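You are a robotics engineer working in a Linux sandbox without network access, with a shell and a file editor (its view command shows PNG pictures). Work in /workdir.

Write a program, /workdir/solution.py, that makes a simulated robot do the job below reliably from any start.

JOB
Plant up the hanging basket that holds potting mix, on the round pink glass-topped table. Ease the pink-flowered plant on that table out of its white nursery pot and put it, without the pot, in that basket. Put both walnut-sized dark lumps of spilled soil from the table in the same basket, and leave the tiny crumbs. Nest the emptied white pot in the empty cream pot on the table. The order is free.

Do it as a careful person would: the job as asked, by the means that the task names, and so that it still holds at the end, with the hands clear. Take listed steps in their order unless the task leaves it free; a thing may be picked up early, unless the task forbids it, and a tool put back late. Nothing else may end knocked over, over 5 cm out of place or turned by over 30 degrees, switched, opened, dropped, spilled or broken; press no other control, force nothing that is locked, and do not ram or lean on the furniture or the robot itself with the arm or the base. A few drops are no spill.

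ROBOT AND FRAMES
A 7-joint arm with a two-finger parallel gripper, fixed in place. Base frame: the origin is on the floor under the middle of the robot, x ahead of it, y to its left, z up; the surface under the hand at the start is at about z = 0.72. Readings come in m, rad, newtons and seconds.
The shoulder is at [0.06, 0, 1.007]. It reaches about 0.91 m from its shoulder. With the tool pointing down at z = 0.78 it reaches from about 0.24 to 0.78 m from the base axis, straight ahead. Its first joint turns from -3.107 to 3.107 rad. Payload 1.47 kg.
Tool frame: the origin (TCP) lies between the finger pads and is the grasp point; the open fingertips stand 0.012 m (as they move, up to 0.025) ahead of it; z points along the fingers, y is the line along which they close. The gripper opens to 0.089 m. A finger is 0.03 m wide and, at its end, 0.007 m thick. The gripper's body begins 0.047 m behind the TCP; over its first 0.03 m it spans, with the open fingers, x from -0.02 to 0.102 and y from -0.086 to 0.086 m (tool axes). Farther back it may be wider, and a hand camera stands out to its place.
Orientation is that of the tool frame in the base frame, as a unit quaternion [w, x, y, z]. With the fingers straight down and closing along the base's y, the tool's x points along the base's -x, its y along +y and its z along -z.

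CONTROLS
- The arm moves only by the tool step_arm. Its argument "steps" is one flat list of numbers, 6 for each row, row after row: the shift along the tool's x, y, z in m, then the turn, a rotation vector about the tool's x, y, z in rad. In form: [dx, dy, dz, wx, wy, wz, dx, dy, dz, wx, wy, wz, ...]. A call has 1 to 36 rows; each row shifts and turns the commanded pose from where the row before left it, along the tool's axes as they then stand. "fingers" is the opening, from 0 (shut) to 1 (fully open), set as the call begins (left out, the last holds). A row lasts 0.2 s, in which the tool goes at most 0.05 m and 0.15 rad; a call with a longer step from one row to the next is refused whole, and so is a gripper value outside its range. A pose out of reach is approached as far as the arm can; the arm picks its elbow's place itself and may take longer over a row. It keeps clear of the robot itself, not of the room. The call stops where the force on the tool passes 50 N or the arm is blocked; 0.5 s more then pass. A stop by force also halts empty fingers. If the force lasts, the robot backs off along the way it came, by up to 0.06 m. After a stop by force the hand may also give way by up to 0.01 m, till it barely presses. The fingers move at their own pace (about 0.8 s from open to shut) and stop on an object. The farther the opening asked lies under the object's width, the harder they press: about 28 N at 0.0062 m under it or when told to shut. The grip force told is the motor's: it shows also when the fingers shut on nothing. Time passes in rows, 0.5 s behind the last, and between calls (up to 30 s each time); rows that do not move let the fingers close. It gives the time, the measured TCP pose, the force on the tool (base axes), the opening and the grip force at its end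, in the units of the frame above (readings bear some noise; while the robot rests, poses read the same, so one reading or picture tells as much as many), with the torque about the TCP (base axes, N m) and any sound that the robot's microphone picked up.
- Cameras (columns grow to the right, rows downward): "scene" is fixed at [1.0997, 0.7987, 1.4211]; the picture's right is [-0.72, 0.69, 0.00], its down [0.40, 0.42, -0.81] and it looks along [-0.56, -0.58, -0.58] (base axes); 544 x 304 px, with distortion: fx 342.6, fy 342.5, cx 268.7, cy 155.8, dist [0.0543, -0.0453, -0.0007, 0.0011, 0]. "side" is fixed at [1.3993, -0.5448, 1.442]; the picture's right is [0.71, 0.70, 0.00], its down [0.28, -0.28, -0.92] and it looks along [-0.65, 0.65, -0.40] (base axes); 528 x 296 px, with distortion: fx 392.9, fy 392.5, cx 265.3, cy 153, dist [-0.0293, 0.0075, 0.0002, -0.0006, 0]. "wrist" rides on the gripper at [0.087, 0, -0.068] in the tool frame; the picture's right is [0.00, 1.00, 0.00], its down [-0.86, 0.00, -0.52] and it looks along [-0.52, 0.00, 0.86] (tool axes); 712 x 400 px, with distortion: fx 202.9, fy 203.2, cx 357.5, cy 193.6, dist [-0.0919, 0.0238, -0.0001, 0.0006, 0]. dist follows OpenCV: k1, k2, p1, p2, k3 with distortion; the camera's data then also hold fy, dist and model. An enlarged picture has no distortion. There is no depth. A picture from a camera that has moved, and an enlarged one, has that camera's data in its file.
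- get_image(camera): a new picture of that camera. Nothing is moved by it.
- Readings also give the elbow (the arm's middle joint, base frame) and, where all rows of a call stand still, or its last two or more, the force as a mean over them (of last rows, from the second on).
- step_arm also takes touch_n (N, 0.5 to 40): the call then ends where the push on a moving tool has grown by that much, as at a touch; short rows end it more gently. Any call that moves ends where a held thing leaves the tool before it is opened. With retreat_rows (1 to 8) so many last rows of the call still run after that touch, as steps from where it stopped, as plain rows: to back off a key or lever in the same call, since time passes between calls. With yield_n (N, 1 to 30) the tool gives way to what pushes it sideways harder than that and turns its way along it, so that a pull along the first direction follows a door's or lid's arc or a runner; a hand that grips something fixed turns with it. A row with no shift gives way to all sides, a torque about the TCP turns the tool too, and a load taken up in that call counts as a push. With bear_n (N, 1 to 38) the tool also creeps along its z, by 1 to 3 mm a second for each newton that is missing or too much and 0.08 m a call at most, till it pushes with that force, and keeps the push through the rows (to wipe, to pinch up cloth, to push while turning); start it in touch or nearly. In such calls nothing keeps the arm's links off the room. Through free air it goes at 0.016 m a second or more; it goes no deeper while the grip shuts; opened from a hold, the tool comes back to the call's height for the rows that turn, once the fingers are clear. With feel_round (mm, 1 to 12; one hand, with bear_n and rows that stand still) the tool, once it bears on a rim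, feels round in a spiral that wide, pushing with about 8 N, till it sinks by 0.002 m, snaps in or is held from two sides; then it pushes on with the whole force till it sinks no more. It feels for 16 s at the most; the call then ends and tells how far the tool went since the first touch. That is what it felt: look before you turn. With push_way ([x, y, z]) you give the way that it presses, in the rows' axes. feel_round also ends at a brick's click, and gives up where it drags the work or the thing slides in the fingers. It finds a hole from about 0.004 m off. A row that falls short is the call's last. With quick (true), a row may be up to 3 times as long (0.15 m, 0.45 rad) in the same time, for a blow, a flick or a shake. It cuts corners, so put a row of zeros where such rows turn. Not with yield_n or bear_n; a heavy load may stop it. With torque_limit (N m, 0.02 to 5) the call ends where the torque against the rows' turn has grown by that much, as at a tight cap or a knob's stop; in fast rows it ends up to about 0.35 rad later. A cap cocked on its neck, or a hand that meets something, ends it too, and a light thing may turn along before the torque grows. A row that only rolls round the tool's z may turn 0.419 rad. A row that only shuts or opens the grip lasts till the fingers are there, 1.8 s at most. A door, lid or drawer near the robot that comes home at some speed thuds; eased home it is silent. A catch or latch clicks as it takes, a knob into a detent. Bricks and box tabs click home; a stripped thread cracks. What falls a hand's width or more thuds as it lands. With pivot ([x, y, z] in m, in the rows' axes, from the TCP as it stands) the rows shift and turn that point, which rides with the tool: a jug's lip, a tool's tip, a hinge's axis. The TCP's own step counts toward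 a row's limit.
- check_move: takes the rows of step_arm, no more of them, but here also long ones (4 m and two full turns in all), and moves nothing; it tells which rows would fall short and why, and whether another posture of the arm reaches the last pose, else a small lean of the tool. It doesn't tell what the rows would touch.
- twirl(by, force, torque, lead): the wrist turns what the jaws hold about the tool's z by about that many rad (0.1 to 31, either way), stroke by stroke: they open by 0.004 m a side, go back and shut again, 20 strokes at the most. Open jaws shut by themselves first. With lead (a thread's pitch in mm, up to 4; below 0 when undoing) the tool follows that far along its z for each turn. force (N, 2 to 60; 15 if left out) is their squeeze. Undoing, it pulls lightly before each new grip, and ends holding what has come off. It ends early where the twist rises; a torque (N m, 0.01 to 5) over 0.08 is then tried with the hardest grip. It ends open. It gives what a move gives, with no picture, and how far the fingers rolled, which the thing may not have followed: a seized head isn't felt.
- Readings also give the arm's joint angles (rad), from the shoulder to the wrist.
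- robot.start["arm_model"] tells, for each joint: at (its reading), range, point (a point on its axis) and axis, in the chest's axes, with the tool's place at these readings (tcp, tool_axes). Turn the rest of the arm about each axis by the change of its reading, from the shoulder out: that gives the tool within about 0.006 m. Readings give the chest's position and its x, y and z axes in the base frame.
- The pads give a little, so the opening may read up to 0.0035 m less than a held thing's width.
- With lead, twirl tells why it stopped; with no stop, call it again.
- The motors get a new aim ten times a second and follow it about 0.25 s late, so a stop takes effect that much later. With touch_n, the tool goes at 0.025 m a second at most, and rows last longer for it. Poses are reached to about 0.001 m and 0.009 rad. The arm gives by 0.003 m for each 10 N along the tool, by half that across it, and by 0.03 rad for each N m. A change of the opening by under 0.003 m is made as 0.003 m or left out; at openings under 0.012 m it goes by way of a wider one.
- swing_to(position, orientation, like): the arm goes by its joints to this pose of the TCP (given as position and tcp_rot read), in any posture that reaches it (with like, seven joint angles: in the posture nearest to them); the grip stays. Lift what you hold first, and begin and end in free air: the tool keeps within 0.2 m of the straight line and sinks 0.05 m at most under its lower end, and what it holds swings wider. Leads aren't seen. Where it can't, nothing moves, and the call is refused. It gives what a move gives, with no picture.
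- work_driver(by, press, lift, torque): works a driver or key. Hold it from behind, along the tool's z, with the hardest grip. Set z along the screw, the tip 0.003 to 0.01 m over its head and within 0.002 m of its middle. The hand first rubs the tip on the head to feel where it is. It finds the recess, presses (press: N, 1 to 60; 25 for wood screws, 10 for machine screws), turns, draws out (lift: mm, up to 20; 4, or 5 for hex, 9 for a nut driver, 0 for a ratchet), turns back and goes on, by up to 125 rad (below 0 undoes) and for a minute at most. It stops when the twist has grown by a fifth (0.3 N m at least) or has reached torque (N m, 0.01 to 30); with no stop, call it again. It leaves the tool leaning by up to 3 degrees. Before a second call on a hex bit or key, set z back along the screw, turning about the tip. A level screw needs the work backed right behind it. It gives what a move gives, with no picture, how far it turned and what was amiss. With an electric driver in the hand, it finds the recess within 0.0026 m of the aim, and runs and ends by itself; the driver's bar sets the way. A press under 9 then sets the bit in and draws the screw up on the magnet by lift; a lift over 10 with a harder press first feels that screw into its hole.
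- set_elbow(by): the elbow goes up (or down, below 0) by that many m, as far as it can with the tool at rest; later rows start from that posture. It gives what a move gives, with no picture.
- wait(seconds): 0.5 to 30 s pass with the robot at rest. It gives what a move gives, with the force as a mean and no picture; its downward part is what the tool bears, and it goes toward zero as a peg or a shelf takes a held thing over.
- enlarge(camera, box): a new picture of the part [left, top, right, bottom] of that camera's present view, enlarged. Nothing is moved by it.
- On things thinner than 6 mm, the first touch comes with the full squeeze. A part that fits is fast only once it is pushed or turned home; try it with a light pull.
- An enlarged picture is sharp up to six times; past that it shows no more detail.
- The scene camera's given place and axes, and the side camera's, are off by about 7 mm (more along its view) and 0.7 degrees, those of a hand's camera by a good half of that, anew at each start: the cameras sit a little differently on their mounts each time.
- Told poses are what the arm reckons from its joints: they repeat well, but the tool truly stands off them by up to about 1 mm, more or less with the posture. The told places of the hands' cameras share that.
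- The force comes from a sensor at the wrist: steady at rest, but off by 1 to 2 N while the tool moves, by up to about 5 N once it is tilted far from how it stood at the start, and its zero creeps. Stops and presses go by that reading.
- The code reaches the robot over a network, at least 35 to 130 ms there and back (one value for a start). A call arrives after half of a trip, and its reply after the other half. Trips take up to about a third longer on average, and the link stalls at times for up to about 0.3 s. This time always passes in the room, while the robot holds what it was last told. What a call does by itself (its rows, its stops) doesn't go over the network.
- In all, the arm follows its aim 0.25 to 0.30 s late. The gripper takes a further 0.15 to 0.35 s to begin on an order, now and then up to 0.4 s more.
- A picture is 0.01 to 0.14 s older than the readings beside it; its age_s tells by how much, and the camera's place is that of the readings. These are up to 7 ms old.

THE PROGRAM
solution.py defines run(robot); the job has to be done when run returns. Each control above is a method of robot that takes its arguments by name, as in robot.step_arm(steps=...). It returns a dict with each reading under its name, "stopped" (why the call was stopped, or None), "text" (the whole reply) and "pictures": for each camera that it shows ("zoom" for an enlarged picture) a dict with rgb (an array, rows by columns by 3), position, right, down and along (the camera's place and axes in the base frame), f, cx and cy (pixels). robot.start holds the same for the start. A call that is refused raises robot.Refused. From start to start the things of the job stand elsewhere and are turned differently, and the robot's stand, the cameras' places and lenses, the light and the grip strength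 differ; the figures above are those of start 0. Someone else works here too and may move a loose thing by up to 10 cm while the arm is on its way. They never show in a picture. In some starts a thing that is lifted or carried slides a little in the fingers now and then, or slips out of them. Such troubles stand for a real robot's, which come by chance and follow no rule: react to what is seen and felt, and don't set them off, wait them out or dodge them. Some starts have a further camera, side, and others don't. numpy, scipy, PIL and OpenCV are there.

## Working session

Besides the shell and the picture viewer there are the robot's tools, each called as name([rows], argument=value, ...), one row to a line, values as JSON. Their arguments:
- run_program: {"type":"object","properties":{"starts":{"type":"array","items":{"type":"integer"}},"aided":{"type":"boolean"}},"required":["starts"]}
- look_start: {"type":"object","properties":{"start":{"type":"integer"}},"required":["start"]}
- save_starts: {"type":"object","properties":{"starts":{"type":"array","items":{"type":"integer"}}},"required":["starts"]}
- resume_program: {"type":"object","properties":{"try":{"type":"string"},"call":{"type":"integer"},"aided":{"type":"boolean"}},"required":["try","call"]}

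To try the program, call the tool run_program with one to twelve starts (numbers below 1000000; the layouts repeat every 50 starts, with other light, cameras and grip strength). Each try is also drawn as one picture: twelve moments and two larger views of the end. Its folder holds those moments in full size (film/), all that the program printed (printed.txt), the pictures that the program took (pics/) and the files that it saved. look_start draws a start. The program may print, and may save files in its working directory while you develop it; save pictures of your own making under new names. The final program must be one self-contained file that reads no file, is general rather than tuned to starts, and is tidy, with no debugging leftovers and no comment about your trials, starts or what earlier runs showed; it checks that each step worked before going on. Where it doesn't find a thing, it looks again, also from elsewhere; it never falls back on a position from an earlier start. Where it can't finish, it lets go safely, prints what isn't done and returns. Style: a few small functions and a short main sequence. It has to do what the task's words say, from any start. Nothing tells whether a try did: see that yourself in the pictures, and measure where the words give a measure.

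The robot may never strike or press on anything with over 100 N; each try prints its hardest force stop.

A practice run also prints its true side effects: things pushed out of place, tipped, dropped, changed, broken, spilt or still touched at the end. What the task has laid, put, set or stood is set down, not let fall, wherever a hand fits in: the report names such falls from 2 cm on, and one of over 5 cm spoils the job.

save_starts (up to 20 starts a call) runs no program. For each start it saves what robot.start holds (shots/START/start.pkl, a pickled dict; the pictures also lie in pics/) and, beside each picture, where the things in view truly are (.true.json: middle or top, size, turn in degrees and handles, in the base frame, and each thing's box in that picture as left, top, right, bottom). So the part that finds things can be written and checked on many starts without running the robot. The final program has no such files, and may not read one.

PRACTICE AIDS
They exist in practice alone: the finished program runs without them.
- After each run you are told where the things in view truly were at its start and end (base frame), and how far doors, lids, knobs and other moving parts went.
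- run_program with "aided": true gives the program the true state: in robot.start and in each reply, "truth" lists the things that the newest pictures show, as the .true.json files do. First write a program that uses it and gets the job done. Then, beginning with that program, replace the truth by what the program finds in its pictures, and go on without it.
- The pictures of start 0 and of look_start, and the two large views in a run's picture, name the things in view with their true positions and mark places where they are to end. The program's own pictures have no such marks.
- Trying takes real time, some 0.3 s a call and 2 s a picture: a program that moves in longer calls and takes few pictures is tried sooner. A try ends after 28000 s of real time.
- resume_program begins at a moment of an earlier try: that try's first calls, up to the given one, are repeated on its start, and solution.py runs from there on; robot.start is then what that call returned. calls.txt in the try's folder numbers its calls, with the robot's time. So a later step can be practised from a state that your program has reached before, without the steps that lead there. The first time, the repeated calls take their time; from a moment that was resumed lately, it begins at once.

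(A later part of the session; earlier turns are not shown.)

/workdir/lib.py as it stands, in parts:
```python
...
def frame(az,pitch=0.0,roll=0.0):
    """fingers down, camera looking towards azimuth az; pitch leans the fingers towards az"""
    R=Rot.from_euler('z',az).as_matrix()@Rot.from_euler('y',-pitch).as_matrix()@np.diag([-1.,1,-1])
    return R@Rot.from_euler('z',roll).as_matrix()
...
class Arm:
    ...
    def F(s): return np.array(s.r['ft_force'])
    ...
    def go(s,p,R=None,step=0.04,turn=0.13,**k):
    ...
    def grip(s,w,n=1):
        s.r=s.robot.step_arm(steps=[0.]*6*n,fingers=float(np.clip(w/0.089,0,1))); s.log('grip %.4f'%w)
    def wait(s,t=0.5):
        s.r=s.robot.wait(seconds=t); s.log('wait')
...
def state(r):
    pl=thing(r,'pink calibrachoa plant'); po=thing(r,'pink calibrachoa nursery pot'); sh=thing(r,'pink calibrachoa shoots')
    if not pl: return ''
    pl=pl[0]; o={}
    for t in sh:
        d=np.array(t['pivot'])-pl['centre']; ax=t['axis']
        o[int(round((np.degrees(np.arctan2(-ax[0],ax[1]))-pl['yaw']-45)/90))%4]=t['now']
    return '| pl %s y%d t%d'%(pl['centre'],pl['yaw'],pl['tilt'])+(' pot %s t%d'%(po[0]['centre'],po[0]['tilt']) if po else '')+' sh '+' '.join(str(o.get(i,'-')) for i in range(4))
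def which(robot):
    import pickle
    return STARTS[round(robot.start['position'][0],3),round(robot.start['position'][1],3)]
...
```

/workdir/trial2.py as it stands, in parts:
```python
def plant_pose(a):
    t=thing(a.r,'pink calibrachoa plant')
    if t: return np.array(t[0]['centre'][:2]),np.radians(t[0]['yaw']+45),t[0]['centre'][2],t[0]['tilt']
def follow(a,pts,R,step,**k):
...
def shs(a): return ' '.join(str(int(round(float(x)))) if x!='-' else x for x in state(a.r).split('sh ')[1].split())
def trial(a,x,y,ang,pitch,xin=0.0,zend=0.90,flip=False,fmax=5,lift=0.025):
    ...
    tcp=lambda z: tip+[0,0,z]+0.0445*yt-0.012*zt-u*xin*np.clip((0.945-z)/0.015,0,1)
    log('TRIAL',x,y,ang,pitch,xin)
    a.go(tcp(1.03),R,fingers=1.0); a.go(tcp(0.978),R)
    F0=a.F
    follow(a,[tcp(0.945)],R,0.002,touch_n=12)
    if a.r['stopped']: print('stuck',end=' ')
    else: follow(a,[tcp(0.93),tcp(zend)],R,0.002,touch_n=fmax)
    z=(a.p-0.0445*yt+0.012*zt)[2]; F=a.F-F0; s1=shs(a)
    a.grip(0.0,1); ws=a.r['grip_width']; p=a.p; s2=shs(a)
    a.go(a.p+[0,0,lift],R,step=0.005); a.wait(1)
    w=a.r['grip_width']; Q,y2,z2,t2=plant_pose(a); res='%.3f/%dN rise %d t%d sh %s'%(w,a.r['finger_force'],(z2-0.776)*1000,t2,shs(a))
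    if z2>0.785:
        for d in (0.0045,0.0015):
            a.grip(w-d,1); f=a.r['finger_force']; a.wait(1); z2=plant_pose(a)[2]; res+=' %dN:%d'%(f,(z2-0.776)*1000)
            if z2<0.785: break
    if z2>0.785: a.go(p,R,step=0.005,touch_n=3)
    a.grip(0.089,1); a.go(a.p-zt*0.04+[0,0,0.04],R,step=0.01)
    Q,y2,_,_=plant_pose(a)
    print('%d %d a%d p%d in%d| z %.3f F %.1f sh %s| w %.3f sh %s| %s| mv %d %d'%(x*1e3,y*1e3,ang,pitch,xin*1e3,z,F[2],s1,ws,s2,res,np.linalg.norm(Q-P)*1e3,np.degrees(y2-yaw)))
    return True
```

run_program(starts=[32], aided=true)

```text
start 32: the program ran to its end; ended at 126 s after 47 calls; force stops 4, the hardest at 54 N; side effects: none; picture: runs/015_start32/film.png
truly, at the start (base frame, m): pink calibrachoa plant middle [0.413, 0.158, 0.776], turned -45.0 degrees; planted hanging basket middle [0.679, 0.379, 0.798], turned -35.0 degrees; soil clod middle [0.461, -0.002, 0.736], turned 84.0 degrees; soil clod middle [0.616, -0.016, 0.732], turned -16.0 degrees; pink calibrachoa nursery pot middle [0.413, 0.158, 0.781], turned -165.0 degrees; spare nursery pot middle [0.707, 0.057, 0.781], turned -45.0 degrees; pink calibrachoa shoots middle [0.412, 0.221, 0.901], turned to 0.2 degrees (shut 0.0, open -50.0); plant label middle [0.417, 0.374, 0.89], turned 51.0 degrees; pink calibrachoa shoots middle [0.473, 0.154, 0.904], turned to 0.1 degrees (shut 0.0, open -50.0); pink calibrachoa shoots middle [0.343, 0.167, 0.874], turned to 0.2 degrees (shut 0.0, open -50.0); plant food jar lid middle [0.395, 0.393, 0.88], turned -39.0 degrees; pink calibrachoa shoots middle [0.419, 0.096, 0.896], turned to 0.1 degrees (shut 0.0, open -50.0); plant food jar middle [0.395, 0.393, 0.803], turned -39.0 degrees
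truly, at the end (base frame, m): pink calibrachoa plant middle [0.378, 0.17, 0.776], turned -41.0 degrees; planted hanging basket middle [0.679, 0.379, 0.798], turned -35.0 degrees; soil clod middle [0.461, -0.002, 0.736], turned 84.0 degrees; soil clod middle [0.616, -0.016, 0.732], turned -16.0 degrees; pink calibrachoa nursery pot middle [0.379, 0.167, 0.781], turned -161.0 degrees; spare nursery pot middle [0.707, 0.057, 0.781], turned -45.0 degrees; pink calibrachoa shoots middle [0.44, 0.171, 0.903], turned to 1.2 degrees (shut 0.0, open -50.0); pink calibrachoa shoots middle [0.388, 0.108, 0.895], turned to 1.3 degrees (shut 0.0, open -50.0); pink calibrachoa shoots middle [0.371, 0.234, 0.9], turned to 1.2 degrees (shut 0.0, open -50.0); pink calibrachoa shoots middle [0.306, 0.173, 0.873], turned to 1.2 degrees (shut 0.0, open -50.0); plant label middle [0.417, 0.374, 0.89], turned 51.0 degrees; plant food jar lid middle [0.395, 0.393, 0.88], turned -39.0 degrees; soil crumb middle [0.322, 0.209, 0.724], turned -45.0 degrees; plant food jar middle [0.395, 0.393, 0.803], turned -39.0 degrees; soil crumb middle [0.339, 0.305, 0.724], turned -45.0 degrees; basket hanger cord middle [0.498, 0.392, 0.723]
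truly, parts that move: pink calibrachoa shoots turns from 0 (shut) to -50 (open) degrees: 0.2 at the start, 0.2 to 0.2 on the way, 0.2 at the end; pink calibrachoa shoots turns from 0 (shut) to -50 (open) degrees: 0.1 at the start, 0.1 to 11.5 on the way, 3.6 at the end; pink calibrachoa shoots turns from 0 (shut) to -50 (open) degrees: 0.2 at the start, 0.2 to 10.1 on the way, 10.1 at the end; pink calibrachoa shoots turns from 0 (shut) to -50 (open) degrees: 0.1 at the start, 0.1 to 0.2 on the way, 0.2 at the end; pink calibrachoa shoots turns from 0 (shut) to -50 (open) degrees: 0.2 at the start, 0.2 to 0.2 on the way, 0.2 at the end; pink calibrachoa shoots turns from 0 (shut) to -50 (open) degrees: 0.2 at the start, 0.2 to 0.2 on the way, 0.2 at the end; pink calibrachoa shoots turns from 0 (shut) to -50 (open) degrees: 5.6 at the start, 5.6 to 5.6 on the way, 5.6 at the end; pink calibrachoa shoots turns from 0 (shut) to -50 (open) degrees: 9.5 at the start, 9.5 to 9.5 on the way, 9.5 at the end
0.926 [ 0.4 -0.1  0.2] 7 0 12 5 [0.412, 0.159, 0.777] y-45 t1 
0.922 [ 0.4 -0.1  0.1] 8 0 13 6 [0.411, 0.159, 0.777] y-46 t1 
0.918 [ 0.6 -0.2  0.8] 10 1 14 6 [0.411, 0.159, 0.777] y-46 t1 
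0.914 [ 0.7 -0.3  0.8] 11 2 14 7 [0.41, 0.159, 0.777] y-46 t2 
0.910 [ 0.8 -0.4  1.2] 13 2 15 7 [0.409, 0.159, 0.777] y-46 t1 
0.906 [1.2 0.5 1.4] 15 4 15 8 [0.408, 0.16, 0.777] y-45 t2 
0.902 [1.  0.4 1.1] 17 5 15 9 [0.407, 0.161, 0.778] y-43 t2 
0.898 [0.9 0.3 2.3] 17 7 16 10 [0.407, 0.162, 0.778] y-42 t3 
0.894 [1.1 0.4 2. ] 18 8 17 12 [0.406, 0.163, 0.778] y-40 t3 
0.891 [ 1.2 -0.3  3.7] 18 8 17 12 [0.403, 0.163, 0.778] y-40 t3 
0.885 [ 1.5 -0.3  2.8] 20 9 18 12 [0.397, 0.161, 0.777] y-41 t2 
0.883 [ 1.4 -0.5  2.8] 20 9 18 12 [0.389, 0.159, 0.777] y-41 t2 
0.877 [1.6 0.1 1.7] 22 9 18 14 [0.379, 0.159, 0.778] y-43 t1 
0.875 [3.8 0.8 3.8] 23 9 20 16 [0.374, 0.161, 0.78] y-44 t3 
0.870 [2.8 1.  2.8] 24 12 21 16 [0.371, 0.158, 0.784] y-48 t5 
0.869 [4.7 1.1 6.2] 22 13 22 17 [0.369, 0.156, 0.784] y-49 t4 
0.868 [ 8.   1.5 15.4] 22 13 23 18 [0.369, 0.155, 0.783] y-50 t3 
0.868 [11.   2.3 23.4] 22 13 23 19 [0.369, 0.155, 0.783] y-50 t4 
0.867 [13.6  2.3 31.8] 21 13 23 19 [0.369, 0.155, 0.783] y-50 t4 
0.867 [15.9  2.5 38.7] 21 13 23 19 [0.369, 0.155, 0.783] y-50 t4 
0.871 [2.8 0.3 2.8] 22 12 22 18 [0.368, 0.156, 0.785] y-50 t6 
0.866 [ 8.5  1.  16.8] 22 12 23 21 [0.37, 0.155, 0.783] y-51 t4 
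0.863 [ 8.2  0.4 24.2] 23 14 22 24 [0.369, 0.153, 0.784] y-53 t5 
0.862 [10.4  0.7 30.2] 25 15 22 25 [0.369, 0.151, 0.785] y-53 t5 
0.862 [13.3  1.  36.1] 26 15 22 26 [0.369, 0.151, 0.784] y-54 t5 
0.862 [16.1  0.3 40.3] 27 15 22 27 [0.369, 0.15, 0.785] y-54 t5 
0.866 [2.1 0.6 6.5] 24 14 23 25 [0.367, 0.152, 0.787] y-52 t6 
0.862 [ 6.4  0.6 18.9] 27 12 22 28 [0.369, 0.155, 0.785] y-51 t6 
0.861 [ 7.3  1.9 28.9] 30 11 22 29 [0.369, 0.158, 0.785] y-49 t6 
0.859 [ 9.3  2.3 37.1] 30 11 22 30 [0.369, 0.159, 0.784] y-49 t6 
0.859 [11.3  2.  44.5] 30 11 22 30 [0.369, 0.16, 0.784] y-48 t6 
0.860 [-0.6  0.2  7.8] 29 10 22 28 [0.369, 0.161, 0.784] y-47 t6 
0.859 [ 6.1  1.1 21.5] 29 9 22 29 [0.37, 0.162, 0.783] y-46 t6 
0.858 [ 8.5  2.  33.7] 30 9 22 30 [0.369, 0.163, 0.783] y-46 t6 
0.862 [-0.3  0.4  6.4] 30 9 22 29 [0.368, 0.162, 0.786] y-45 t6 
0.859 [ 6.9  1.8 24.9] 29 7 21 30 [0.37, 0.165, 0.782] y-44 t6
```

```bash
cd /workdir
python3 - <<'E'
import numpy as np
from PIL import Image, ImageDraw
pts={k:[] for k in range(4)}
for s in (0,32,24,46):
    d=np.load(f'runs/011_start{s}/scan.npy')
    for r in d:
        k=int(r[0]); j=int(r[4])
        if not r[3] or abs(r[12+j])<1.0: continue
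        x,y,z=r[5:8]; t=np.radians(90*(k-j)); x,y=x*np.cos(t)-y*np.sin(t),x*np.sin(t)+y*np.cos(t)
        a=np.radians(r[8+j]); dx,dz=x-0.01,z-0.829
        pts[j].append((0.01+dx*np.cos(a)-dz*np.sin(a),y,0.829+dx*np.sin(a)+dz*np.cos(a)))
for k in pts:
    print('abcd'[k],' '.join('(%d,%d,%d)'%tuple(np.round(np.array(p)*1000)) for p in sorted(pts[k],key=lambda p:(round(p[2],2),p[1]))))
p=np.array(pts[0]); m=(p[:,1]<0.005)&(p[:,1]>-0.06)&(p[:,2]>0.9)&(p[:,2]<0.945)
A=np.c_[p[m,1],p[m,2]-0.93,np.ones(m.sum())]; c=np.linalg.lstsq(A,p[m,0],rcond=None)[0]; print(c,np.round((A@c-p[m,0])*1000), np.degrees(np.arctan(c[:2])))
E
```

```text
a (89,-107,876) (16,-119,890) (82,-83,889) (87,-69,895) (102,-44,887) (76,62,892) (80,70,889) (67,82,890) (22,-117,904) (-35,-108,899) (-4,-107,896) (98,24,902) (94,41,904) (75,68,903) (53,75,904) (71,-109,906) (85,-94,907) (-19,-90,914) (-56,-69,911) (86,-68,914) (61,62,912) (68,-104,918) (19,-104,921) (81,-83,922) (91,40,916) (71,56,919) (77,-81,930) (10,-79,934) (70,-67,931) (82,-65,926) (82,-56,930) (86,-37,930) (90,-20,931) (90,1,930) (88,23,931) (90,42,929) (59,52,928) (74,-67,942) (83,-36,938) (-28,-30,936) (86,-18,940) (91,-3,939) (93,19,940) (80,44,939) (45,45,940) (62,49,939) (69,-29,951) (83,-20,947) (87,-4,947) (90,18,954) (91,19,948) (76,39,948) (60,-13,960) (78,-5,960) (71,39,960)
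b (-78,-87,889) (102,-30,887) (117,-3,888) (114,52,889) (94,73,885) (-47,112,891) (-117,-26,895) (115,-4,900) (-95,18,914) (67,74,909) (-40,101,910) (61,-48,919) (68,-44,919) (73,-43,918) (74,64,922) (-38,67,916) (58,-46,930) (62,-43,928) (69,-40,929) (80,-32,929) (-80,15,931) (50,50,932) (-20,80,928) (52,-41,941) (-92,-41,944) (54,-40,941) (61,-37,941) (70,-31,940) (-99,-21,938) (92,-2,940) (-84,3,936) (47,41,940) (46,-37,951) (51,-36,950) (55,-32,951) (64,-26,949) (-69,-15,948) (77,-1,950) (76,13,952) (62,29,950) (39,-32,960) (42,-30,959) (49,-28,960) (56,-24,960) (61,-1,960) (49,8,961)
c (70,-83,892) (73,-81,893) (75,60,894) (70,64,891) (105,-83,910) (61,-73,908) (80,-68,924) (51,-62,923) (56,-56,932) (86,-20,932) (62,29,932) (75,-18,942) (58,14,940) (50,23,940) (65,-27,952) (63,-15,951)
d (74,-68,890) (119,52,891) (116,25,903) (118,52,903) (69,-72,905) (39,-52,921) (61,-48,920) (75,-31,921) (116,22,916) (42,-45,931) (53,-42,931) (57,-38,930) (66,-27,931) (40,-29,941) (52,-22,940) (62,-11,941) (68,-4,941) (54,60,941)
[ 0.52489138 -2.30653594  0.09522026] [-16. -11. -25.  -7. -23.   7. -18.  93.] [ 27.69459389 -66.5608284 ]
```

```bash
cd /workdir && python3 - <<'E'
s=open('trial2.py').read()
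old=s[s.index("    a.grip(0.0,1); ws"):s.index("    if z2>0.785: a.go(p,R")]
new='''    w=0.089
    for i in range(4):
        w-=0.007 if i==0 else 0.004
        a.grip(w,1); a.wait()
        if a.r['finger_force']>18: break
    ws=a.r['grip_width']; p=a.p; s2=shs(a)+' %dN y%d'%(a.r['finger_force'],np.degrees(plant_pose(a)[1]-yaw))
    a.go(a.p+[0,0,lift],R,step=0.005); a.wait(1)
    w=a.r['grip_width']; Q,y2,z2,t2=plant_pose(a); res='%.3f/%dN rise %d t%d sh %s'%(w,a.r['finger_force'],(z2-0.776)*1000,t2,shs(a))
    if z2>0.785:
        for d in (0.0035,0.0005):
            a.grip(w-d,1); f=a.r['finger_force']; a.wait(1); z2=plant_pose(a)[2]; res+=' %dN:%d'%(f,(z2-0.776)*1000)
            if z2<0.785: break
'''
s=s.replace(old,new)
open('trial2.py','w').write(s)
E
cat > e8.py <<'E'
def run(robot):
    a=Arm(robot); k=which(robot)
    a.go([0.42,0.1,1.12],frame(-1.5))
    T={0:[(0.028,0.0,-17,0,0.01),(0.028,0.0,-17,10,0.01),(0.028,0.0,-10,10,0.01),(0.028,0.005,-10,0,0.01),(0.028,0.005,-25,10,0.01),(0.028,-0.006,-10,10,0.01),(0.028,0.012,-10,10,0.01)]}[k]
    for t in T:
        if not trial(a,*t): break
E
cat lib.py trial2.py e8.py > solution.py
```

```text
(no output)
```

run_program(starts=[0], aided=true)

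```text
start 0: the program ran to its end; ended at 148 s after 77 calls; force stops 0; side effects: none; picture: runs/016_start0/film.png
truly, at the start (base frame, m): pink calibrachoa plant middle [0.413, 0.158, 0.776], turned -45.0 degrees; planted hanging basket middle [0.679, 0.379, 0.798], turned -35.0 degrees; soil clod middle [0.441, -0.01, 0.736], turned 29.0 degrees; soil clod middle [0.57, 0.038, 0.732], turned -29.0 degrees; pink calibrachoa nursery pot middle [0.413, 0.158, 0.781], turned -165.0 degrees; spare nursery pot middle [0.707, 0.057, 0.781], turned -45.0 degrees; plant label middle [0.417, 0.374, 0.89], turned 51.0 degrees; plant food jar lid middle [0.395, 0.393, 0.88], turned -39.0 degrees; pink calibrachoa shoots middle [0.412, 0.221, 0.901], turned to 0.2 degrees (shut 0.0, open -50.0); plant food jar middle [0.395, 0.393, 0.803], turned -39.0 degrees; pink calibrachoa shoots middle [0.343, 0.167, 0.874], turned to 0.2 degrees (shut 0.0, open -50.0); pink calibrachoa shoots middle [0.473, 0.154, 0.904], turned to 0.1 degrees (shut 0.0, open -50.0); pink calibrachoa shoots middle [0.419, 0.096, 0.896], turned to 0.1 degrees (shut 0.0, open -50.0); basket hanger hook middle [0.481, 0.474, 0.723], turned 15.0 degrees
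truly, at the end (base frame, m): pink calibrachoa plant middle [0.497, 0.145, 0.776], turned -24.0 degrees; planted hanging basket middle [0.679, 0.379, 0.798], turned -35.0 degrees; soil clod middle [0.441, -0.01, 0.736], turned 29.0 degrees; soil clod middle [0.57, 0.038, 0.732], turned -29.0 degrees; pink calibrachoa nursery pot middle [0.495, 0.145, 0.781], turned -152.0 degrees; spare nursery pot middle [0.707, 0.057, 0.781], turned -45.0 degrees; pink calibrachoa shoots middle [0.556, 0.164, 0.903], turned to 1.4 degrees (shut 0.0, open -50.0); pink calibrachoa shoots middle [0.472, 0.205, 0.9], turned to 1.3 degrees (shut 0.0, open -50.0); pink calibrachoa shoots middle [0.525, 0.089, 0.895], turned to 1.2 degrees (shut 0.0, open -50.0); pink calibrachoa shoots middle [0.427, 0.128, 0.873], turned to 0.9 degrees (shut 0.0, open -50.0); plant label middle [0.417, 0.374, 0.89], turned 51.0 degrees; plant food jar lid middle [0.395, 0.393, 0.88], turned -39.0 degrees; soil crumb middle [0.382, 0.219, 0.725], turned -45.0 degrees; plant food jar middle [0.395, 0.393, 0.803], turned -39.0 degrees; soil crumb middle [0.322, 0.209, 0.724], turned -45.0 degrees; basket hanger cord middle [0.498, 0.392, 0.723]
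truly, parts that move: pink calibrachoa shoots turns from 0 (shut) to -50 (open) degrees: 0.2 at the start, 0.2 to 0.6 on the way, 0.6 at the end; pink calibrachoa shoots turns from 0 (shut) to -50 (open) degrees: 0.2 at the start, 0.2 to 2.5 on the way, 2.3 at the end; pink calibrachoa shoots turns from 0 (shut) to -50 (open) degrees: 0.1 at the start, 0.1 to 10 on the way, 9.5 at the end; pink calibrachoa shoots turns from 0 (shut) to -50 (open) degrees: 0.1 at the start, 0.1 to 0.2 on the way, 0.2 at the end; pink calibrachoa shoots turns from 0 (shut) to -50 (open) degrees: -0.4 at the start, -0.4 to 10.7 on the way, 10.6 at the end; pink calibrachoa shoots turns from 0 (shut) to -50 (open) degrees: 0.2 at the start, 0.2 to 0.7 on the way, 0.7 at the end; pink calibrachoa shoots turns from 0 (shut) to -50 (open) degrees: 0.6 at the start, 0.6 to 2.6 on the way, 2.6 at the end; pink calibrachoa shoots turns from 0 (shut) to -50 (open) degrees: 1.6 at the start, 1.6 to 4 on the way, 3.8 at the end
28 0 a-17 p0 in10| z 0.929 F 1.3 sh 10 1 2 0| w 0.088 sh 10 1 2 0 23N y0| 0.082/0N rise 0 t0 sh 0 1 2 0| mv 17 -2
28 0 a-17 p10 in10| z 0.922 F 0.3 sh 11 3 4 1| w 0.089 sh 11 2 4 1 24N y1| 0.088/22N rise 22 t2 sh 11 2 3 1 0N:0| mv 16 5
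28 0 a-10 p10 in10| z 0.925 F 0.7 sh 10 2 4 1| w 0.089 sh 10 2 4 1 24N y0| 0.082/0N rise 0 t0 sh 1 2 4 1| mv 15 4
28 5 a-10 p0 in10| z 0.931 F 0.7 sh 9 2 2 1| w 0.089 sh 8 2 2 1 23N y0| 0.082/0N rise 0 t0 sh 1 2 1 1| mv 7 5
28 5 a-25 p10 in10| z 0.920 F 0.4 sh 10 6 3 1| w 0.089 sh 10 6 3 1 25N y0| 0.089/26N rise 25 t1 sh 11 5 2 1 16N:25 0N:0| mv 2 2
28 -6 a-10 p10 in10| z 0.924 F 1.1 sh 11 1 6 5| w 0.089 sh 11 1 6 5 25N y0| 0.082/0N rise 0 t0 sh 0 1 6 1| mv 21 3
28 12 a-10 p10 in10| z 0.928 F 0.4 sh 9 7 1 1| w 0.089 sh 8 7 1 1 24N y0| 0.082/0N rise 0 t0 sh 2 6 1 1| mv 8 3
```

```bash
cd /workdir
sed -i 's/for d in (0.0035,0.0005):/for d in (0.0035,0.007,0.002):/' trial2.py
cat > e8.py <<'E'
def run(robot):
    a=Arm(robot); k=which(robot)
    a.go([0.42,0.1,1.12],frame(-1.5))
    T={0:[(0.028,0.005,-25,15,0.01),(0.028,0.005,-32,10,0.01),(0.028,0.005,-32,18,0.01),(0.028,0.005,-40,12,0.01),(0.028,0.005,-25,22,0.01),(0.028,0.005,-25,3,0.01),(0.028,0.005,-18,18,0.01)],
    32:[(0.028,0.012,-25,12,0.01),(0.028,-0.003,-25,12,0.01),(0.028,0.012,-33,12,0.01),(0.028,-0.003,-33,12,0.01),(0.028,0.019,-33,12,0.01),(0.022,0.005,-28,12,0.005),(0.034,0.005,-28,12,0.01)]}[k]
    for t in T:
        if not trial(a,*t): break
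E
cat lib.py trial2.py e8.py > solution.py
```

```text
(no output)
```

run_program(starts=[0,32], aided=true)

```text
start 0: the program ran to its end; ended at 178 s after 97 calls; force stops 0; side effects: none; picture: runs/017_start0/film.png
truly, at the start (base frame, m): pink calibrachoa plant middle [0.413, 0.158, 0.776], turned -45.0 degrees; planted hanging basket middle [0.679, 0.379, 0.798], turned -35.0 degrees; soil clod middle [0.441, -0.01, 0.736], turned 29.0 degrees; soil clod middle [0.57, 0.038, 0.732], turned -29.0 degrees; pink calibrachoa nursery pot middle [0.413, 0.158, 0.781], turned -165.0 degrees; spare nursery pot middle [0.707, 0.057, 0.781], turned -45.0 degrees; plant label middle [0.417, 0.374, 0.89], turned 51.0 degrees; plant food jar lid middle [0.395, 0.393, 0.88], turned -39.0 degrees; pink calibrachoa shoots middle [0.412, 0.221, 0.901], turned to 0.2 degrees (shut 0.0, open -50.0); plant food jar middle [0.395, 0.393, 0.803], turned -39.0 degrees; pink calibrachoa shoots middle [0.343, 0.167, 0.874], turned to 0.2 degrees (shut 0.0, open -50.0); pink calibrachoa shoots middle [0.473, 0.154, 0.904], turned to 0.1 degrees (shut 0.0, open -50.0); pink calibrachoa shoots middle [0.419, 0.096, 0.896], turned to 0.1 degrees (shut 0.0, open -50.0); basket hanger hook middle [0.481, 0.474, 0.723], turned 15.0 degrees
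truly, at the end (base frame, m): pink calibrachoa plant middle [0.42, 0.144, 0.776], turned -24.0 degrees; planted hanging basket middle [0.679, 0.379, 0.798], turned -35.0 degrees; soil clod middle [0.441, -0.01, 0.736], turned 29.0 degrees; soil clod middle [0.57, 0.038, 0.732], turned -29.0 degrees; pink calibrachoa nursery pot middle [0.422, 0.144, 0.781], turned -156.0 degrees; spare nursery pot middle [0.707, 0.057, 0.781], turned -45.0 degrees; pink calibrachoa shoots middle [0.479, 0.163, 0.903], turned to 1.3 degrees (shut 0.0, open -50.0); pink calibrachoa shoots middle [0.395, 0.204, 0.9], turned to 1.4 degrees (shut 0.0, open -50.0); pink calibrachoa shoots middle [0.447, 0.088, 0.895], turned to 0.6 degrees (shut 0.0, open -50.0); pink calibrachoa shoots middle [0.35, 0.127, 0.873], turned to 1.1 degrees (shut 0.0, open -50.0); plant label middle [0.417, 0.374, 0.89], turned 51.0 degrees; plant food jar lid middle [0.395, 0.393, 0.88], turned -39.0 degrees; plant food jar middle [0.395, 0.393, 0.803], turned -39.0 degrees; soil crumb middle [0.336, 0.272, 0.725], turned -45.0 degrees; soil crumb middle [0.339, 0.305, 0.724], turned -45.0 degrees; basket hanger cord middle [0.498, 0.392, 0.723]
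truly, parts that move: pink calibrachoa shoots turns from 0 (shut) to -50 (open) degrees: 0.2 at the start, 0.2 to 0.2 on the way, 0.2 at the end; pink calibrachoa shoots turns from 0 (shut) to -50 (open) degrees: 0.2 at the start, 0.2 to 0.2 on the way, 0.2 at the end; pink calibrachoa shoots turns from 0 (shut) to -50 (open) degrees: 0.1 at the start, 0.1 to 9.9 on the way, 1.3 at the end; pink calibrachoa shoots turns from 0 (shut) to -50 (open) degrees: 0.1 at the start, 0.1 to 0.2 on the way, 0.2 at the end; pink calibrachoa shoots turns from 0 (shut) to -50 (open) degrees: 0.2 at the start, 0.2 to 0.2 on the way, 0.2 at the end; pink calibrachoa shoots turns from 0 (shut) to -50 (open) degrees: 7.5 at the start, 7.5 to 7.5 on the way, 7.5 at the end; pink calibrachoa shoots turns from 0 (shut) to -50 (open) degrees: 3.4 at the start, 3.4 to 3.5 on the way, 3.5 at the end; pink calibrachoa shoots turns from 0 (shut) to -50 (open) degrees: 9.6 at the start, 9.6 to 9.6 on the way, 9.6 at the end
28 5 a-25 p15 in10| z 0.915 F 1.5 sh 10 8 3 0| w 0.090 sh 10 7 4 0 26N y0| 0.082/0N rise 0 t0 sh 1 5 3 0| mv 15 14
28 5 a-32 p10 in10| z 0.919 F 1.4 sh 9 6 2 0| w 0.069 sh 20 2 1 1 4N y10| 0.071/0N rise 1 t2 sh 17 2 1 1| mv 9 7
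28 5 a-32 p18 in10| z 0.910 F 0.9 sh 10 10 3 1| w 0.089 sh 10 10 3 1 23N y0| 0.082/0N rise 0 t0 sh 9 5 4 1| mv 5 -5
28 5 a-40 p12 in10| z 0.913 F -0.2 sh 10 8 2 1| w 0.073 sh 18 3 1 1 0N y1| 0.070/0N rise 0 t0 sh 14 2 1 0| mv 2 -1
28 5 a-25 p22 in10| z 0.921 F 1.1 sh 9 6 4 0| w 0.070 sh 15 4 -1 0 0N y0| 0.070/0N rise 0 t0 sh 9 1 1 0| mv 1 0
28 5 a-25 p3 in10| z 0.928 F 0.4 sh 10 3 2 0| w 0.085 sh 10 2 2 0 24N y0| 0.078/0N rise 0 t0 sh 9 1 2 1| mv 3 3
28 5 a-18 p18 in10| z 0.921 F 0.9 sh 10 6 4 1| w 0.070 sh 17 2 1 1 1N y3| 0.070/0N rise 0 t0 sh 10 1 1 1| mv 2 3

start 32: the program ran to its end; ended at 191 s after 107 calls; force stops 0; side effects: none; picture: runs/017_start32/film.png
truly, at the start (base frame, m): pink calibrachoa plant middle [0.413, 0.158, 0.776], turned -45.0 degrees; planted hanging basket middle [0.679, 0.379, 0.798], turned -35.0 degrees; soil clod middle [0.461, -0.002, 0.736], turned 84.0 degrees; soil clod middle [0.616, -0.016, 0.732], turned -16.0 degrees; pink calibrachoa nursery pot middle [0.413, 0.158, 0.781], turned -165.0 degrees; spare nursery pot middle [0.707, 0.057, 0.781], turned -45.0 degrees; pink calibrachoa shoots middle [0.412, 0.221, 0.901], turned to 0.2 degrees (shut 0.0, open -50.0); plant label middle [0.417, 0.374, 0.89], turned 51.0 degrees; pink calibrachoa shoots middle [0.473, 0.154, 0.904], turned to 0.1 degrees (shut 0.0, open -50.0); pink calibrachoa shoots middle [0.343, 0.167, 0.874], turned to 0.2 degrees (shut 0.0, open -50.0); plant food jar lid middle [0.395, 0.393, 0.88], turned -39.0 degrees; pink calibrachoa shoots middle [0.419, 0.096, 0.896], turned to 0.1 degrees (shut 0.0, open -50.0); plant food jar middle [0.395, 0.393, 0.803], turned -39.0 degrees
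truly, at the end (base frame, m): pink calibrachoa plant middle [0.413, 0.149, 0.776], turned -29.0 degrees; planted hanging basket middle [0.679, 0.379, 0.798], turned -35.0 degrees; soil clod middle [0.461, -0.002, 0.736], turned 84.0 degrees; soil clod middle [0.616, -0.016, 0.732], turned -16.0 degrees; pink calibrachoa nursery pot middle [0.416, 0.149, 0.781], turned -178.0 degrees; spare nursery pot middle [0.707, 0.057, 0.781], turned -45.0 degrees; pink calibrachoa shoots middle [0.474, 0.162, 0.903], turned to 1.3 degrees (shut 0.0, open -50.0); pink calibrachoa shoots middle [0.436, 0.091, 0.895], turned to 0.7 degrees (shut 0.0, open -50.0); pink calibrachoa shoots middle [0.394, 0.211, 0.9], turned to 1.5 degrees (shut 0.0, open -50.0); pink calibrachoa shoots middle [0.342, 0.138, 0.873], turned to 0.9 degrees (shut 0.0, open -50.0); plant label middle [0.417, 0.374, 0.89], turned 51.0 degrees; plant food jar lid middle [0.395, 0.393, 0.88], turned -39.0 degrees; plant food jar middle [0.395, 0.393, 0.803], turned -39.0 degrees; soil crumb middle [0.339, 0.305, 0.724], turned -45.0 degrees; basket hanger cord middle [0.498, 0.392, 0.723]; basket hanger hook middle [0.481, 0.474, 0.723], turned 15.0 degrees
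truly, parts that move: pink calibrachoa shoots turns from 0 (shut) to -50 (open) degrees: 0.2 at the start, 0.2 to 0.2 on the way, 0.2 at the end; pink calibrachoa shoots turns from 0 (shut) to -50 (open) degrees: 0.1 at the start, 0.1 to 6 on the way, 6 at the end; pink calibrachoa shoots turns from 0 (shut) to -50 (open) degrees: 0.2 at the start, 0.2 to 0.2 on the way, 0.2 at the end; pink calibrachoa shoots turns from 0 (shut) to -50 (open) degrees: 0.1 at the start, 0.1 to 0.2 on the way, 0.2 at the end; pink calibrachoa shoots turns from 0 (shut) to -50 (open) degrees: 8.7 at the start, 7.9 to 8.7 on the way, 7.9 at the end; pink calibrachoa shoots turns from 0 (shut) to -50 (open) degrees: 0.2 at the start, 0.2 to 0.2 on the way, 0.2 at the end; pink calibrachoa shoots turns from 0 (shut) to -50 (open) degrees: 9.3 at the start, 9.1 to 9.3 on the way, 9.1 at the end; pink calibrachoa shoots turns from 0 (shut) to -50 (open) degrees: 0.7 at the start, 0.7 to 0.7 on the way, 0.7 at the end
28 12 a-25 p12 in10| z 0.919 F 0.3 sh 9 9 1 0| w 0.089 sh 8 9 1 0 25N y0| 0.089/24N rise 25 t2 sh 10 8 1 0 17N:25 21N:24 0N:0| mv 5 7
28 -3 a-25 p12 in10| z 0.913 F 0.8 sh 15 1 4 2| w 0.072 sh 20 1 2 2 9N y7| 0.070/0N rise 1 t2 sh 16 1 2 2| mv 2 2
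28 12 a-33 p12 in10| z 0.919 F 0.0 sh 7 9 2 1| w 0.071 sh 18 4 1 1 1N y4| 0.070/0N rise 0 t0 sh 10 1 1 1| mv 8 2
28 -3 a-33 p12 in10| z 0.901 F 2.4 sh 19 3 3 1| w 0.076 sh 24 3 2 1 22N y3| 0.070/0N rise 0 t0 sh 17 1 1 1| mv 1 -7
28 19 a-33 p12 in10| z 0.922 F 0.5 sh 4 12 2 1| w 0.089 sh 3 12 2 1 24N y0| 0.083/0N rise 0 t0 sh 6 5 1 1| mv 3 4
22 5 a-28 p12 in5| z 0.915 F 0.7 sh 11 5 5 1| w 0.070 sh 19 1 1 1 10N y5| 0.070/0N rise 1 t2 sh 15 1 2 1| mv 3 1
34 5 a-28 p12 in10| z 0.909 F 0.6 sh 16 6 2 1| w 0.069 sh 23 2 1 1 5N y8| 0.070/0N rise 0 t0 sh 14 2 1 1| mv 10 5
```

```bash
cd /workdir
cat > e9.py <<'E'
def run(robot):
    a=Arm(robot); k=which(robot)
    a.go([0.42,0.1,1.12],frame(-1.5))
    P,yaw,_,_=plant_pose(a); Rz=Rot.from_euler('z',yaw).as_matrix()
    at=lambda x,y,z: np.r_[P,z+0.025]+Rz@[x,y,0]
    R=frame(yaw+np.pi/2)
    a.grip(0.0); a.go(at(0.024,0.006,1.0),R); a.go(at(0.024,0.006,0.975),R)
    follow(a,[at(0.024,0.006,0.94)],R,0.002,touch_n=12)
    follow(a,[at(0.0,0.0,0.935)],R,0.002,touch_n=12)
    def show(t): print(t,'%.3f w %.3f %d'%(a.p[2]-0.025,a.r['grip_width'],a.r['finger_force']),a.F,shs(a),state(a.r).split('pot')[0][5:])
    if k==0:
        follow(a,[at(0,0,0.905)],R,0.003); show('')
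        for z,w in ((0.905,0.03),(0.905,0.06),(0.905,0.089),(0.89,0.089),(0.88,0.089),(0.87,0.089),(0.86,0.089),(0.85,0.089),(0.84,0.089),(0.83,0.089)):
            a.grip(w); a.go(at(0,0,z),R,step=0.003,touch_n=10); show('')
            if a.F[2]>15: break
    else:
        R=frame(yaw+np.pi/4); a.go(a.p,R,turn=0.05)
        z=0.91
        for i in range(14):
            a.go(at(0,0,z),R,step=0.003,touch_n=10); show('c')
            if a.F[2]>15: break
            a.grip(0.035); show(' o'); a.go(at(0,0,z-0.007),R,step=0.003,touch_n=10); a.grip(0.0)
            z=a.p[2]-0.025-0.003
            if z<0.825: break
    robot.enlarge(camera='side',box=[130,70,280,225]); robot.enlarge(camera='scene',box=[210,50,360,180]); robot.get_image(camera='wrist')
    a.go(a.p+[0,0,0.15],R,step=0.01)
E
cat lib.py trial2.py e9.py > solution.py
```

```text
(no output)
```

run_program(starts=[0,32], aided=true)

```text
start 0: the program ran to its end; ended at 51 s after 31 calls; force stops 0; side effects: none; picture: runs/018_start0/film.png
truly, at the start (base frame, m): pink calibrachoa plant middle [0.413, 0.158, 0.776], turned -45.0 degrees; planted hanging basket middle [0.679, 0.379, 0.798], turned -35.0 degrees; soil clod middle [0.441, -0.01, 0.736], turned 29.0 degrees; soil clod middle [0.57, 0.038, 0.732], turned -29.0 degrees; pink calibrachoa nursery pot middle [0.413, 0.158, 0.781], turned -165.0 degrees; spare nursery pot middle [0.707, 0.057, 0.781], turned -45.0 degrees; plant label middle [0.417, 0.374, 0.89], turned 51.0 degrees; plant food jar lid middle [0.395, 0.393, 0.88], turned -39.0 degrees; pink calibrachoa shoots middle [0.412, 0.221, 0.901], turned to 0.2 degrees (shut 0.0, open -50.0); plant food jar middle [0.395, 0.393, 0.803], turned -39.0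 degrees; pink calibrachoa shoots middle [0.343, 0.167, 0.874], turned to 0.2 degrees (shut 0.0, open -50.0); pink calibrachoa shoots middle [0.473, 0.154, 0.904], turned to 0.1 degrees (shut 0.0, open -50.0); pink calibrachoa shoots middle [0.419, 0.096, 0.896], turned to 0.1 degrees (shut 0.0, open -50.0); basket hanger hook middle [0.481, 0.474, 0.723], turned 15.0 degrees
truly, at the end (base frame, m): pink calibrachoa plant middle [0.403, 0.151, 0.776], turned -37.0 degrees; planted hanging basket middle [0.679, 0.379, 0.798], turned -35.0 degrees; soil clod middle [0.441, -0.01, 0.736], turned 29.0 degrees; soil clod middle [0.57, 0.038, 0.732], turned -29.0 degrees; pink calibrachoa nursery pot middle [0.403, 0.148, 0.781], turned -158.0 degrees; spare nursery pot middle [0.707, 0.057, 0.781], turned -45.0 degrees; pink calibrachoa shoots middle [0.464, 0.155, 0.903], turned to 1.0 degrees (shut 0.0, open -50.0); pink calibrachoa shoots middle [0.392, 0.215, 0.9], turned to 1.2 degrees (shut 0.0, open -50.0); pink calibrachoa shoots middle [0.417, 0.09, 0.895], turned to 0.8 degrees (shut 0.0, open -50.0); pink calibrachoa shoots middle [0.331, 0.15, 0.873], turned to 0.9 degrees (shut 0.0, open -50.0); plant label middle [0.417, 0.374, 0.89], turned 51.0 degrees; plant food jar lid middle [0.395, 0.393, 0.88], turned -39.0 degrees; soil crumb middle [0.341, 0.168, 0.725], turned -45.0 degrees; soil crumb middle [0.322, 0.209, 0.724], turned -45.0 degrees; plant food jar middle [0.395, 0.393, 0.803], turned -39.0 degrees; basket hanger cord middle [0.498, 0.392, 0.723]
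truly, parts that move: pink calibrachoa shoots turns from 0 (shut) to -50 (open) degrees: 0.2 at the start, 0.2 to 0.2 on the way, 0.2 at the end; pink calibrachoa shoots turns from 0 (shut) to -50 (open) degrees: 0.2 at the start, 0.2 to 0.2 on the way, 0.2 at the end; pink calibrachoa shoots turns from 0 (shut) to -50 (open) degrees: 0.1 at the start, 0.1 to 0.1 on the way, 0.1 at the end; pink calibrachoa shoots turns from 0 (shut) to -50 (open) degrees: 0.1 at the start, 0.1 to 0.1 on the way, 0.1 at the end; pink calibrachoa shoots turns from 0 (shut) to -50 (open) degrees: 0.2 at the start, 0.2 to 0.6 on the way, 0.6 at the end; pink calibrachoa shoots turns from 0 (shut) to -50 (open) degrees: 11.5 at the start, 3.1 to 11.5 on the way, 3.1 at the end; pink calibrachoa shoots turns from 0 (shut) to -50 (open) degrees: 0.3 at the start, 0.3 to 0.3 on the way, 0.3 at the end; pink calibrachoa shoots turns from 0 (shut) to -50 (open) degrees: 0.3 at the start, 0.3 to 10.4 on the way, 10.4 at the end
 0.907 w 0.000 21 [1.1 0.2 3.9] 12 9 15 7 [0.412, 0.157, 0.777] y-45 t2 
 0.906 w 0.029 0 [1.1 0.1 4.8] 23 9 20 8 [0.407, 0.158, 0.778] y-45 t2 
 0.903 w 0.070 0 [0.6 0.  3.1] 30 9 21 4 [0.406, 0.156, 0.783] y-46 t3 
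 0.904 w 0.090 0 [-0.3  0.3  0.6] 30 8 20 1 [0.406, 0.152, 0.784] y-42 t4 
 0.899 w 0.092 0 [-0.5  0.4  3.2] 27 8 21 1 [0.407, 0.152, 0.78] y-42 t3 
 0.898 w 0.091 0 [-0.9  0.2  3.2] 28 8 20 1 [0.408, 0.151, 0.78] y-42 t3 
 0.898 w 0.091 0 [-0.2  0.3  4. ] 28 8 21 1 [0.407, 0.151, 0.78] y-42 t3 
 0.898 w 0.091 0 [-0.2  0.7  3.7] 28 8 21 1 [0.407, 0.151, 0.78] y-42 t3 
 0.898 w 0.091 0 [0.1 0.8 4.1] 28 8 20 1 [0.408, 0.15, 0.78] y-42 t3 
 0.898 w 0.091 0 [0.5 0.  4.2] 28 8 20 1 [0.408, 0.15, 0.779] y-42 t3 
 0.897 w 0.091 0 [0.4 0.7 3.9] 29 9 20 1 [0.408, 0.15, 0.779] y-42 t3

start 32: the program ran to its end; ended at 125 s after 64 calls; force stops 0; side effects: none; picture: runs/018_start32/film.png
truly, at the start (base frame, m): pink calibrachoa plant middle [0.413, 0.158, 0.776], turned -45.0 degrees; planted hanging basket middle [0.679, 0.379, 0.798], turned -35.0 degrees; soil clod middle [0.461, -0.002, 0.736], turned 84.0 degrees; soil clod middle [0.616, -0.016, 0.732], turned -16.0 degrees; pink calibrachoa nursery pot middle [0.413, 0.158, 0.781], turned -165.0 degrees; spare nursery pot middle [0.707, 0.057, 0.781], turned -45.0 degrees; pink calibrachoa shoots middle [0.412, 0.221, 0.901], turned to 0.2 degrees (shut 0.0, open -50.0); plant label middle [0.417, 0.374, 0.89], turned 51.0 degrees; pink calibrachoa shoots middle [0.473, 0.154, 0.904], turned to 0.1 degrees (shut 0.0, open -50.0); pink calibrachoa shoots middle [0.343, 0.167, 0.874], turned to 0.2 degrees (shut 0.0, open -50.0); plant food jar lid middle [0.395, 0.393, 0.88], turned -39.0 degrees; pink calibrachoa shoots middle [0.419, 0.096, 0.896], turned to 0.1 degrees (shut 0.0, open -50.0); plant food jar middle [0.395, 0.393, 0.803], turned -39.0 degrees
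truly, at the end (base frame, m): planted hanging basket middle [0.679, 0.379, 0.798], turned -35.0 degrees; soil clod middle [0.461, -0.002, 0.736], turned 84.0 degrees; soil clod middle [0.616, -0.016, 0.732], turned -16.0 degrees; pink calibrachoa nursery pot middle [0.404, 0.155, 0.781], turned 151.0 degrees; spare nursery pot middle [0.707, 0.057, 0.781], turned -45.0 degrees; pink calibrachoa shoots middle [0.443, 0.109, 0.903], turned to 1.4 degrees (shut 0.0, open -50.0); pink calibrachoa shoots middle [0.45, 0.203, 0.9], turned to 1.3 degrees (shut 0.0, open -50.0); pink calibrachoa shoots middle [0.361, 0.111, 0.894], turned to 1.4 degrees (shut 0.0, open -50.0); pink calibrachoa shoots middle [0.361, 0.216, 0.872], turned to 1.5 degrees (shut 0.0, open -50.0); plant label middle [0.417, 0.374, 0.89], turned 51.0 degrees; plant food jar lid middle [0.395, 0.393, 0.88], turned -39.0 degrees; soil crumb middle [0.341, 0.168, 0.725], turned -45.0 degrees; plant food jar middle [0.395, 0.393, 0.803], turned -39.0 degrees; basket hanger hook middle [0.481, 0.474, 0.723], turned 15.0 degrees
truly, parts that move: pink calibrachoa shoots turns from 0 (shut) to -50 (open) degrees: 0.2 at the start, 0.2 to 0.2 on the way, 0.2 at the end; pink calibrachoa shoots turns from 0 (shut) to -50 (open) degrees: 0.1 at the start, 0.1 to 11.9 on the way, 3.4 at the end; pink calibrachoa shoots turns from 0 (shut) to -50 (open) degrees: 0.2 at the start, 0.2 to 10 on the way, 10 at the end; pink calibrachoa shoots turns from 0 (shut) to -50 (open) degrees: 0.1 at the start, 0.1 to 0.2 on the way, 0.2 at the end; pink calibrachoa shoots turns from 0 (shut) to -50 (open) degrees: 0.2 at the start, 0.2 to 0.2 on the way, 0.2 at the end; pink calibrachoa shoots turns from 0 (shut)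 to -50 (open) degrees: 0.2 at the start, 0.2 to 14.2 on the way, 14.2 at the end; pink calibrachoa shoots turns from 0 (shut) to -50 (open) degrees: 6.5 at the start, 6.5 to 6.5 on the way, 6.5 at the end; pink calibrachoa shoots turns from 0 (shut) to -50 (open) degrees: 11.1 at the start, 11.1 to 11.1 on the way, 11.1 at the end
c 0.910 w 0.000 20 [ 0.7 -0.9  2.2] 11 3 15 10 [0.409, 0.158, 0.776] y-51 t1 
 o 0.910 w 0.035 0 [-0.1  0.5  1.2] 26 7 19 8 [0.407, 0.163, 0.779] y-71 t2 
c 0.901 w 0.000 22 [0.9 0.4 2.3] 17 7 14 12 [0.405, 0.163, 0.776] y-69 t1 
 o 0.902 w 0.035 0 [0.9 0.5 4.1] 28 10 20 10 [0.408, 0.162, 0.78] y-75 t2 
c 0.891 w 0.000 0 [1.  0.4 4.3] 19 14 16 11 [0.407, 0.162, 0.777] y-74 t2 
 o 0.890 w 0.035 0 [ 1.1 -0.1  3.3] 28 16 20 11 [0.408, 0.16, 0.781] y-76 t3 
c 0.885 w 0.000 1 [ 3.4 -0.6 10.5] 22 15 17 11 [0.406, 0.161, 0.777] y-76 t2 
 o 0.887 w 0.035 0 [1.4 0.3 3.2] 30 17 20 11 [0.408, 0.16, 0.781] y-77 t3 
c 0.888 w 0.000 22 [ 3.5 -0.3  8.1] 19 15 16 10 [0.405, 0.159, 0.777] y-74 t1 
 o 0.890 w 0.035 0 [0.6 0.4 2.4] 28 17 20 10 [0.409, 0.159, 0.78] y-77 t3 
c 0.889 w 0.000 0 [ 2.  -0.8  6.7] 19 16 15 10 [0.406, 0.161, 0.777] y-77 t2 
 o 0.891 w 0.035 0 [ 1.2 -0.2  2.8] 28 16 21 11 [0.409, 0.16, 0.781] y-79 t3 
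c 0.890 w 0.000 21 [-0.5  0.9  8. ] 18 16 15 8 [0.402, 0.159, 0.776] y-78 t0 
 o 0.891 w 0.035 0 [-0.1  1.   2.3] 28 17 20 9 [0.404, 0.158, 0.78] y-80 t2 
c 0.890 w 0.000 22 [0.  1.6 7.7] 17 16 16 8 [0.402, 0.159, 0.776] y-79 t0 
 o 0.891 w 0.035 0 [0.4 1.  2.4] 28 17 20 9 [0.405, 0.158, 0.78] y-82 t2 
c 0.892 w 0.000 23 [0.4 0.1 7.6] 16 16 15 8 [0.403, 0.158, 0.776] y-81 t1 
 o 0.893 w 0.035 0 [0.7 0.4 2.5] 28 17 20 9 [0.405, 0.158, 0.78] y-83 t2 
c 0.892 w 0.001 0 [0.4 0.6 7.5] 17 17 15 8 [0.403, 0.158, 0.776] y-84 t1 
 o 0.894 w 0.035 0 [1.2 0.2 2.6] 29 17 20 9 [0.404, 0.157, 0.78] y-86 t3 
c 0.893 w 0.000 22 [ 0.4 -0.4  6.3] 14 18 15 7 [0.404, 0.157, 0.777] y-88 t1 
 o 0.895 w 0.035 0 [0.4 1.  2.6] 29 17 19 8 [0.403, 0.157, 0.78] y-89 t3 
c 0.894 w 0.000 21 [2.6 1.5 6.5] 14 17 15 7 [0.405, 0.158, 0.776] y-90 t0 
 o 0.895 w 0.035 0 [1.1 0.7 2.5] 28 17 20 8 [0.404, 0.158, 0.78] y-91 t3 
c 0.893 w 0.000 22 [0.7 0.1 4.1] 15 17 15 7 [0.403, 0.159, 0.777] y-93 t1 
 o 0.894 w 0.035 0 [1.5 0.3 4.3] 27 17 20 8 [0.401, 0.159, 0.78] y-94 t2 
c 0.891 w 0.000 22 [-0.3  1.1 19.7] 14 18 18 8 [0.403, 0.158, 0.776] y-92 t0
```

```bash
cd /workdir
cat > e10.py <<'E'
def look_pose(cam,target,roll=0):
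    al=np.array(target,float)-cam; al/=np.linalg.norm(al)
    ri=np.cross(al,[0,0,1.]); ri/=np.linalg.norm(ri); dn=np.cross(al,ri)
    if roll: ri,dn=-ri,-dn
    C=np.column_stack([[0,1,0],[-0.856,0,-0.517],[-0.517,0,0.856]])
    R=np.column_stack([ri,dn,al])@C.T
    return np.array(cam)-R@[0.087,0,-0.068],R
def run(robot):
    a=Arm(robot); k=which(robot)
    P,yaw,_,_=plant_pose(a)
    a.go([0.45,0.0,1.12],frame(1.2))
    for az,z,d in ((-90,0.86,0.22),(-60,0.88,0.22)):
        u=np.array([np.cos(np.radians(az)),np.sin(np.radians(az))])
        p,R=look_pose(np.r_[P+d*u,z],np.r_[P,0.85],roll=1)
        print(p,R[:,2],R[:,0])
        a.go(p+[0,-0.03,0.12],R); a.go(p,R)
        robot.get_image(camera='wrist'); robot.enlarge(camera='wrist',box=[232,124,482,264]); robot.enlarge(camera='wrist',box=[297,160,417,228])
        a.go(p+[0,-0.03,0.12],R)
E
cat lib.py trial2.py e10.py > solution.py
```

```text
(no output)
```

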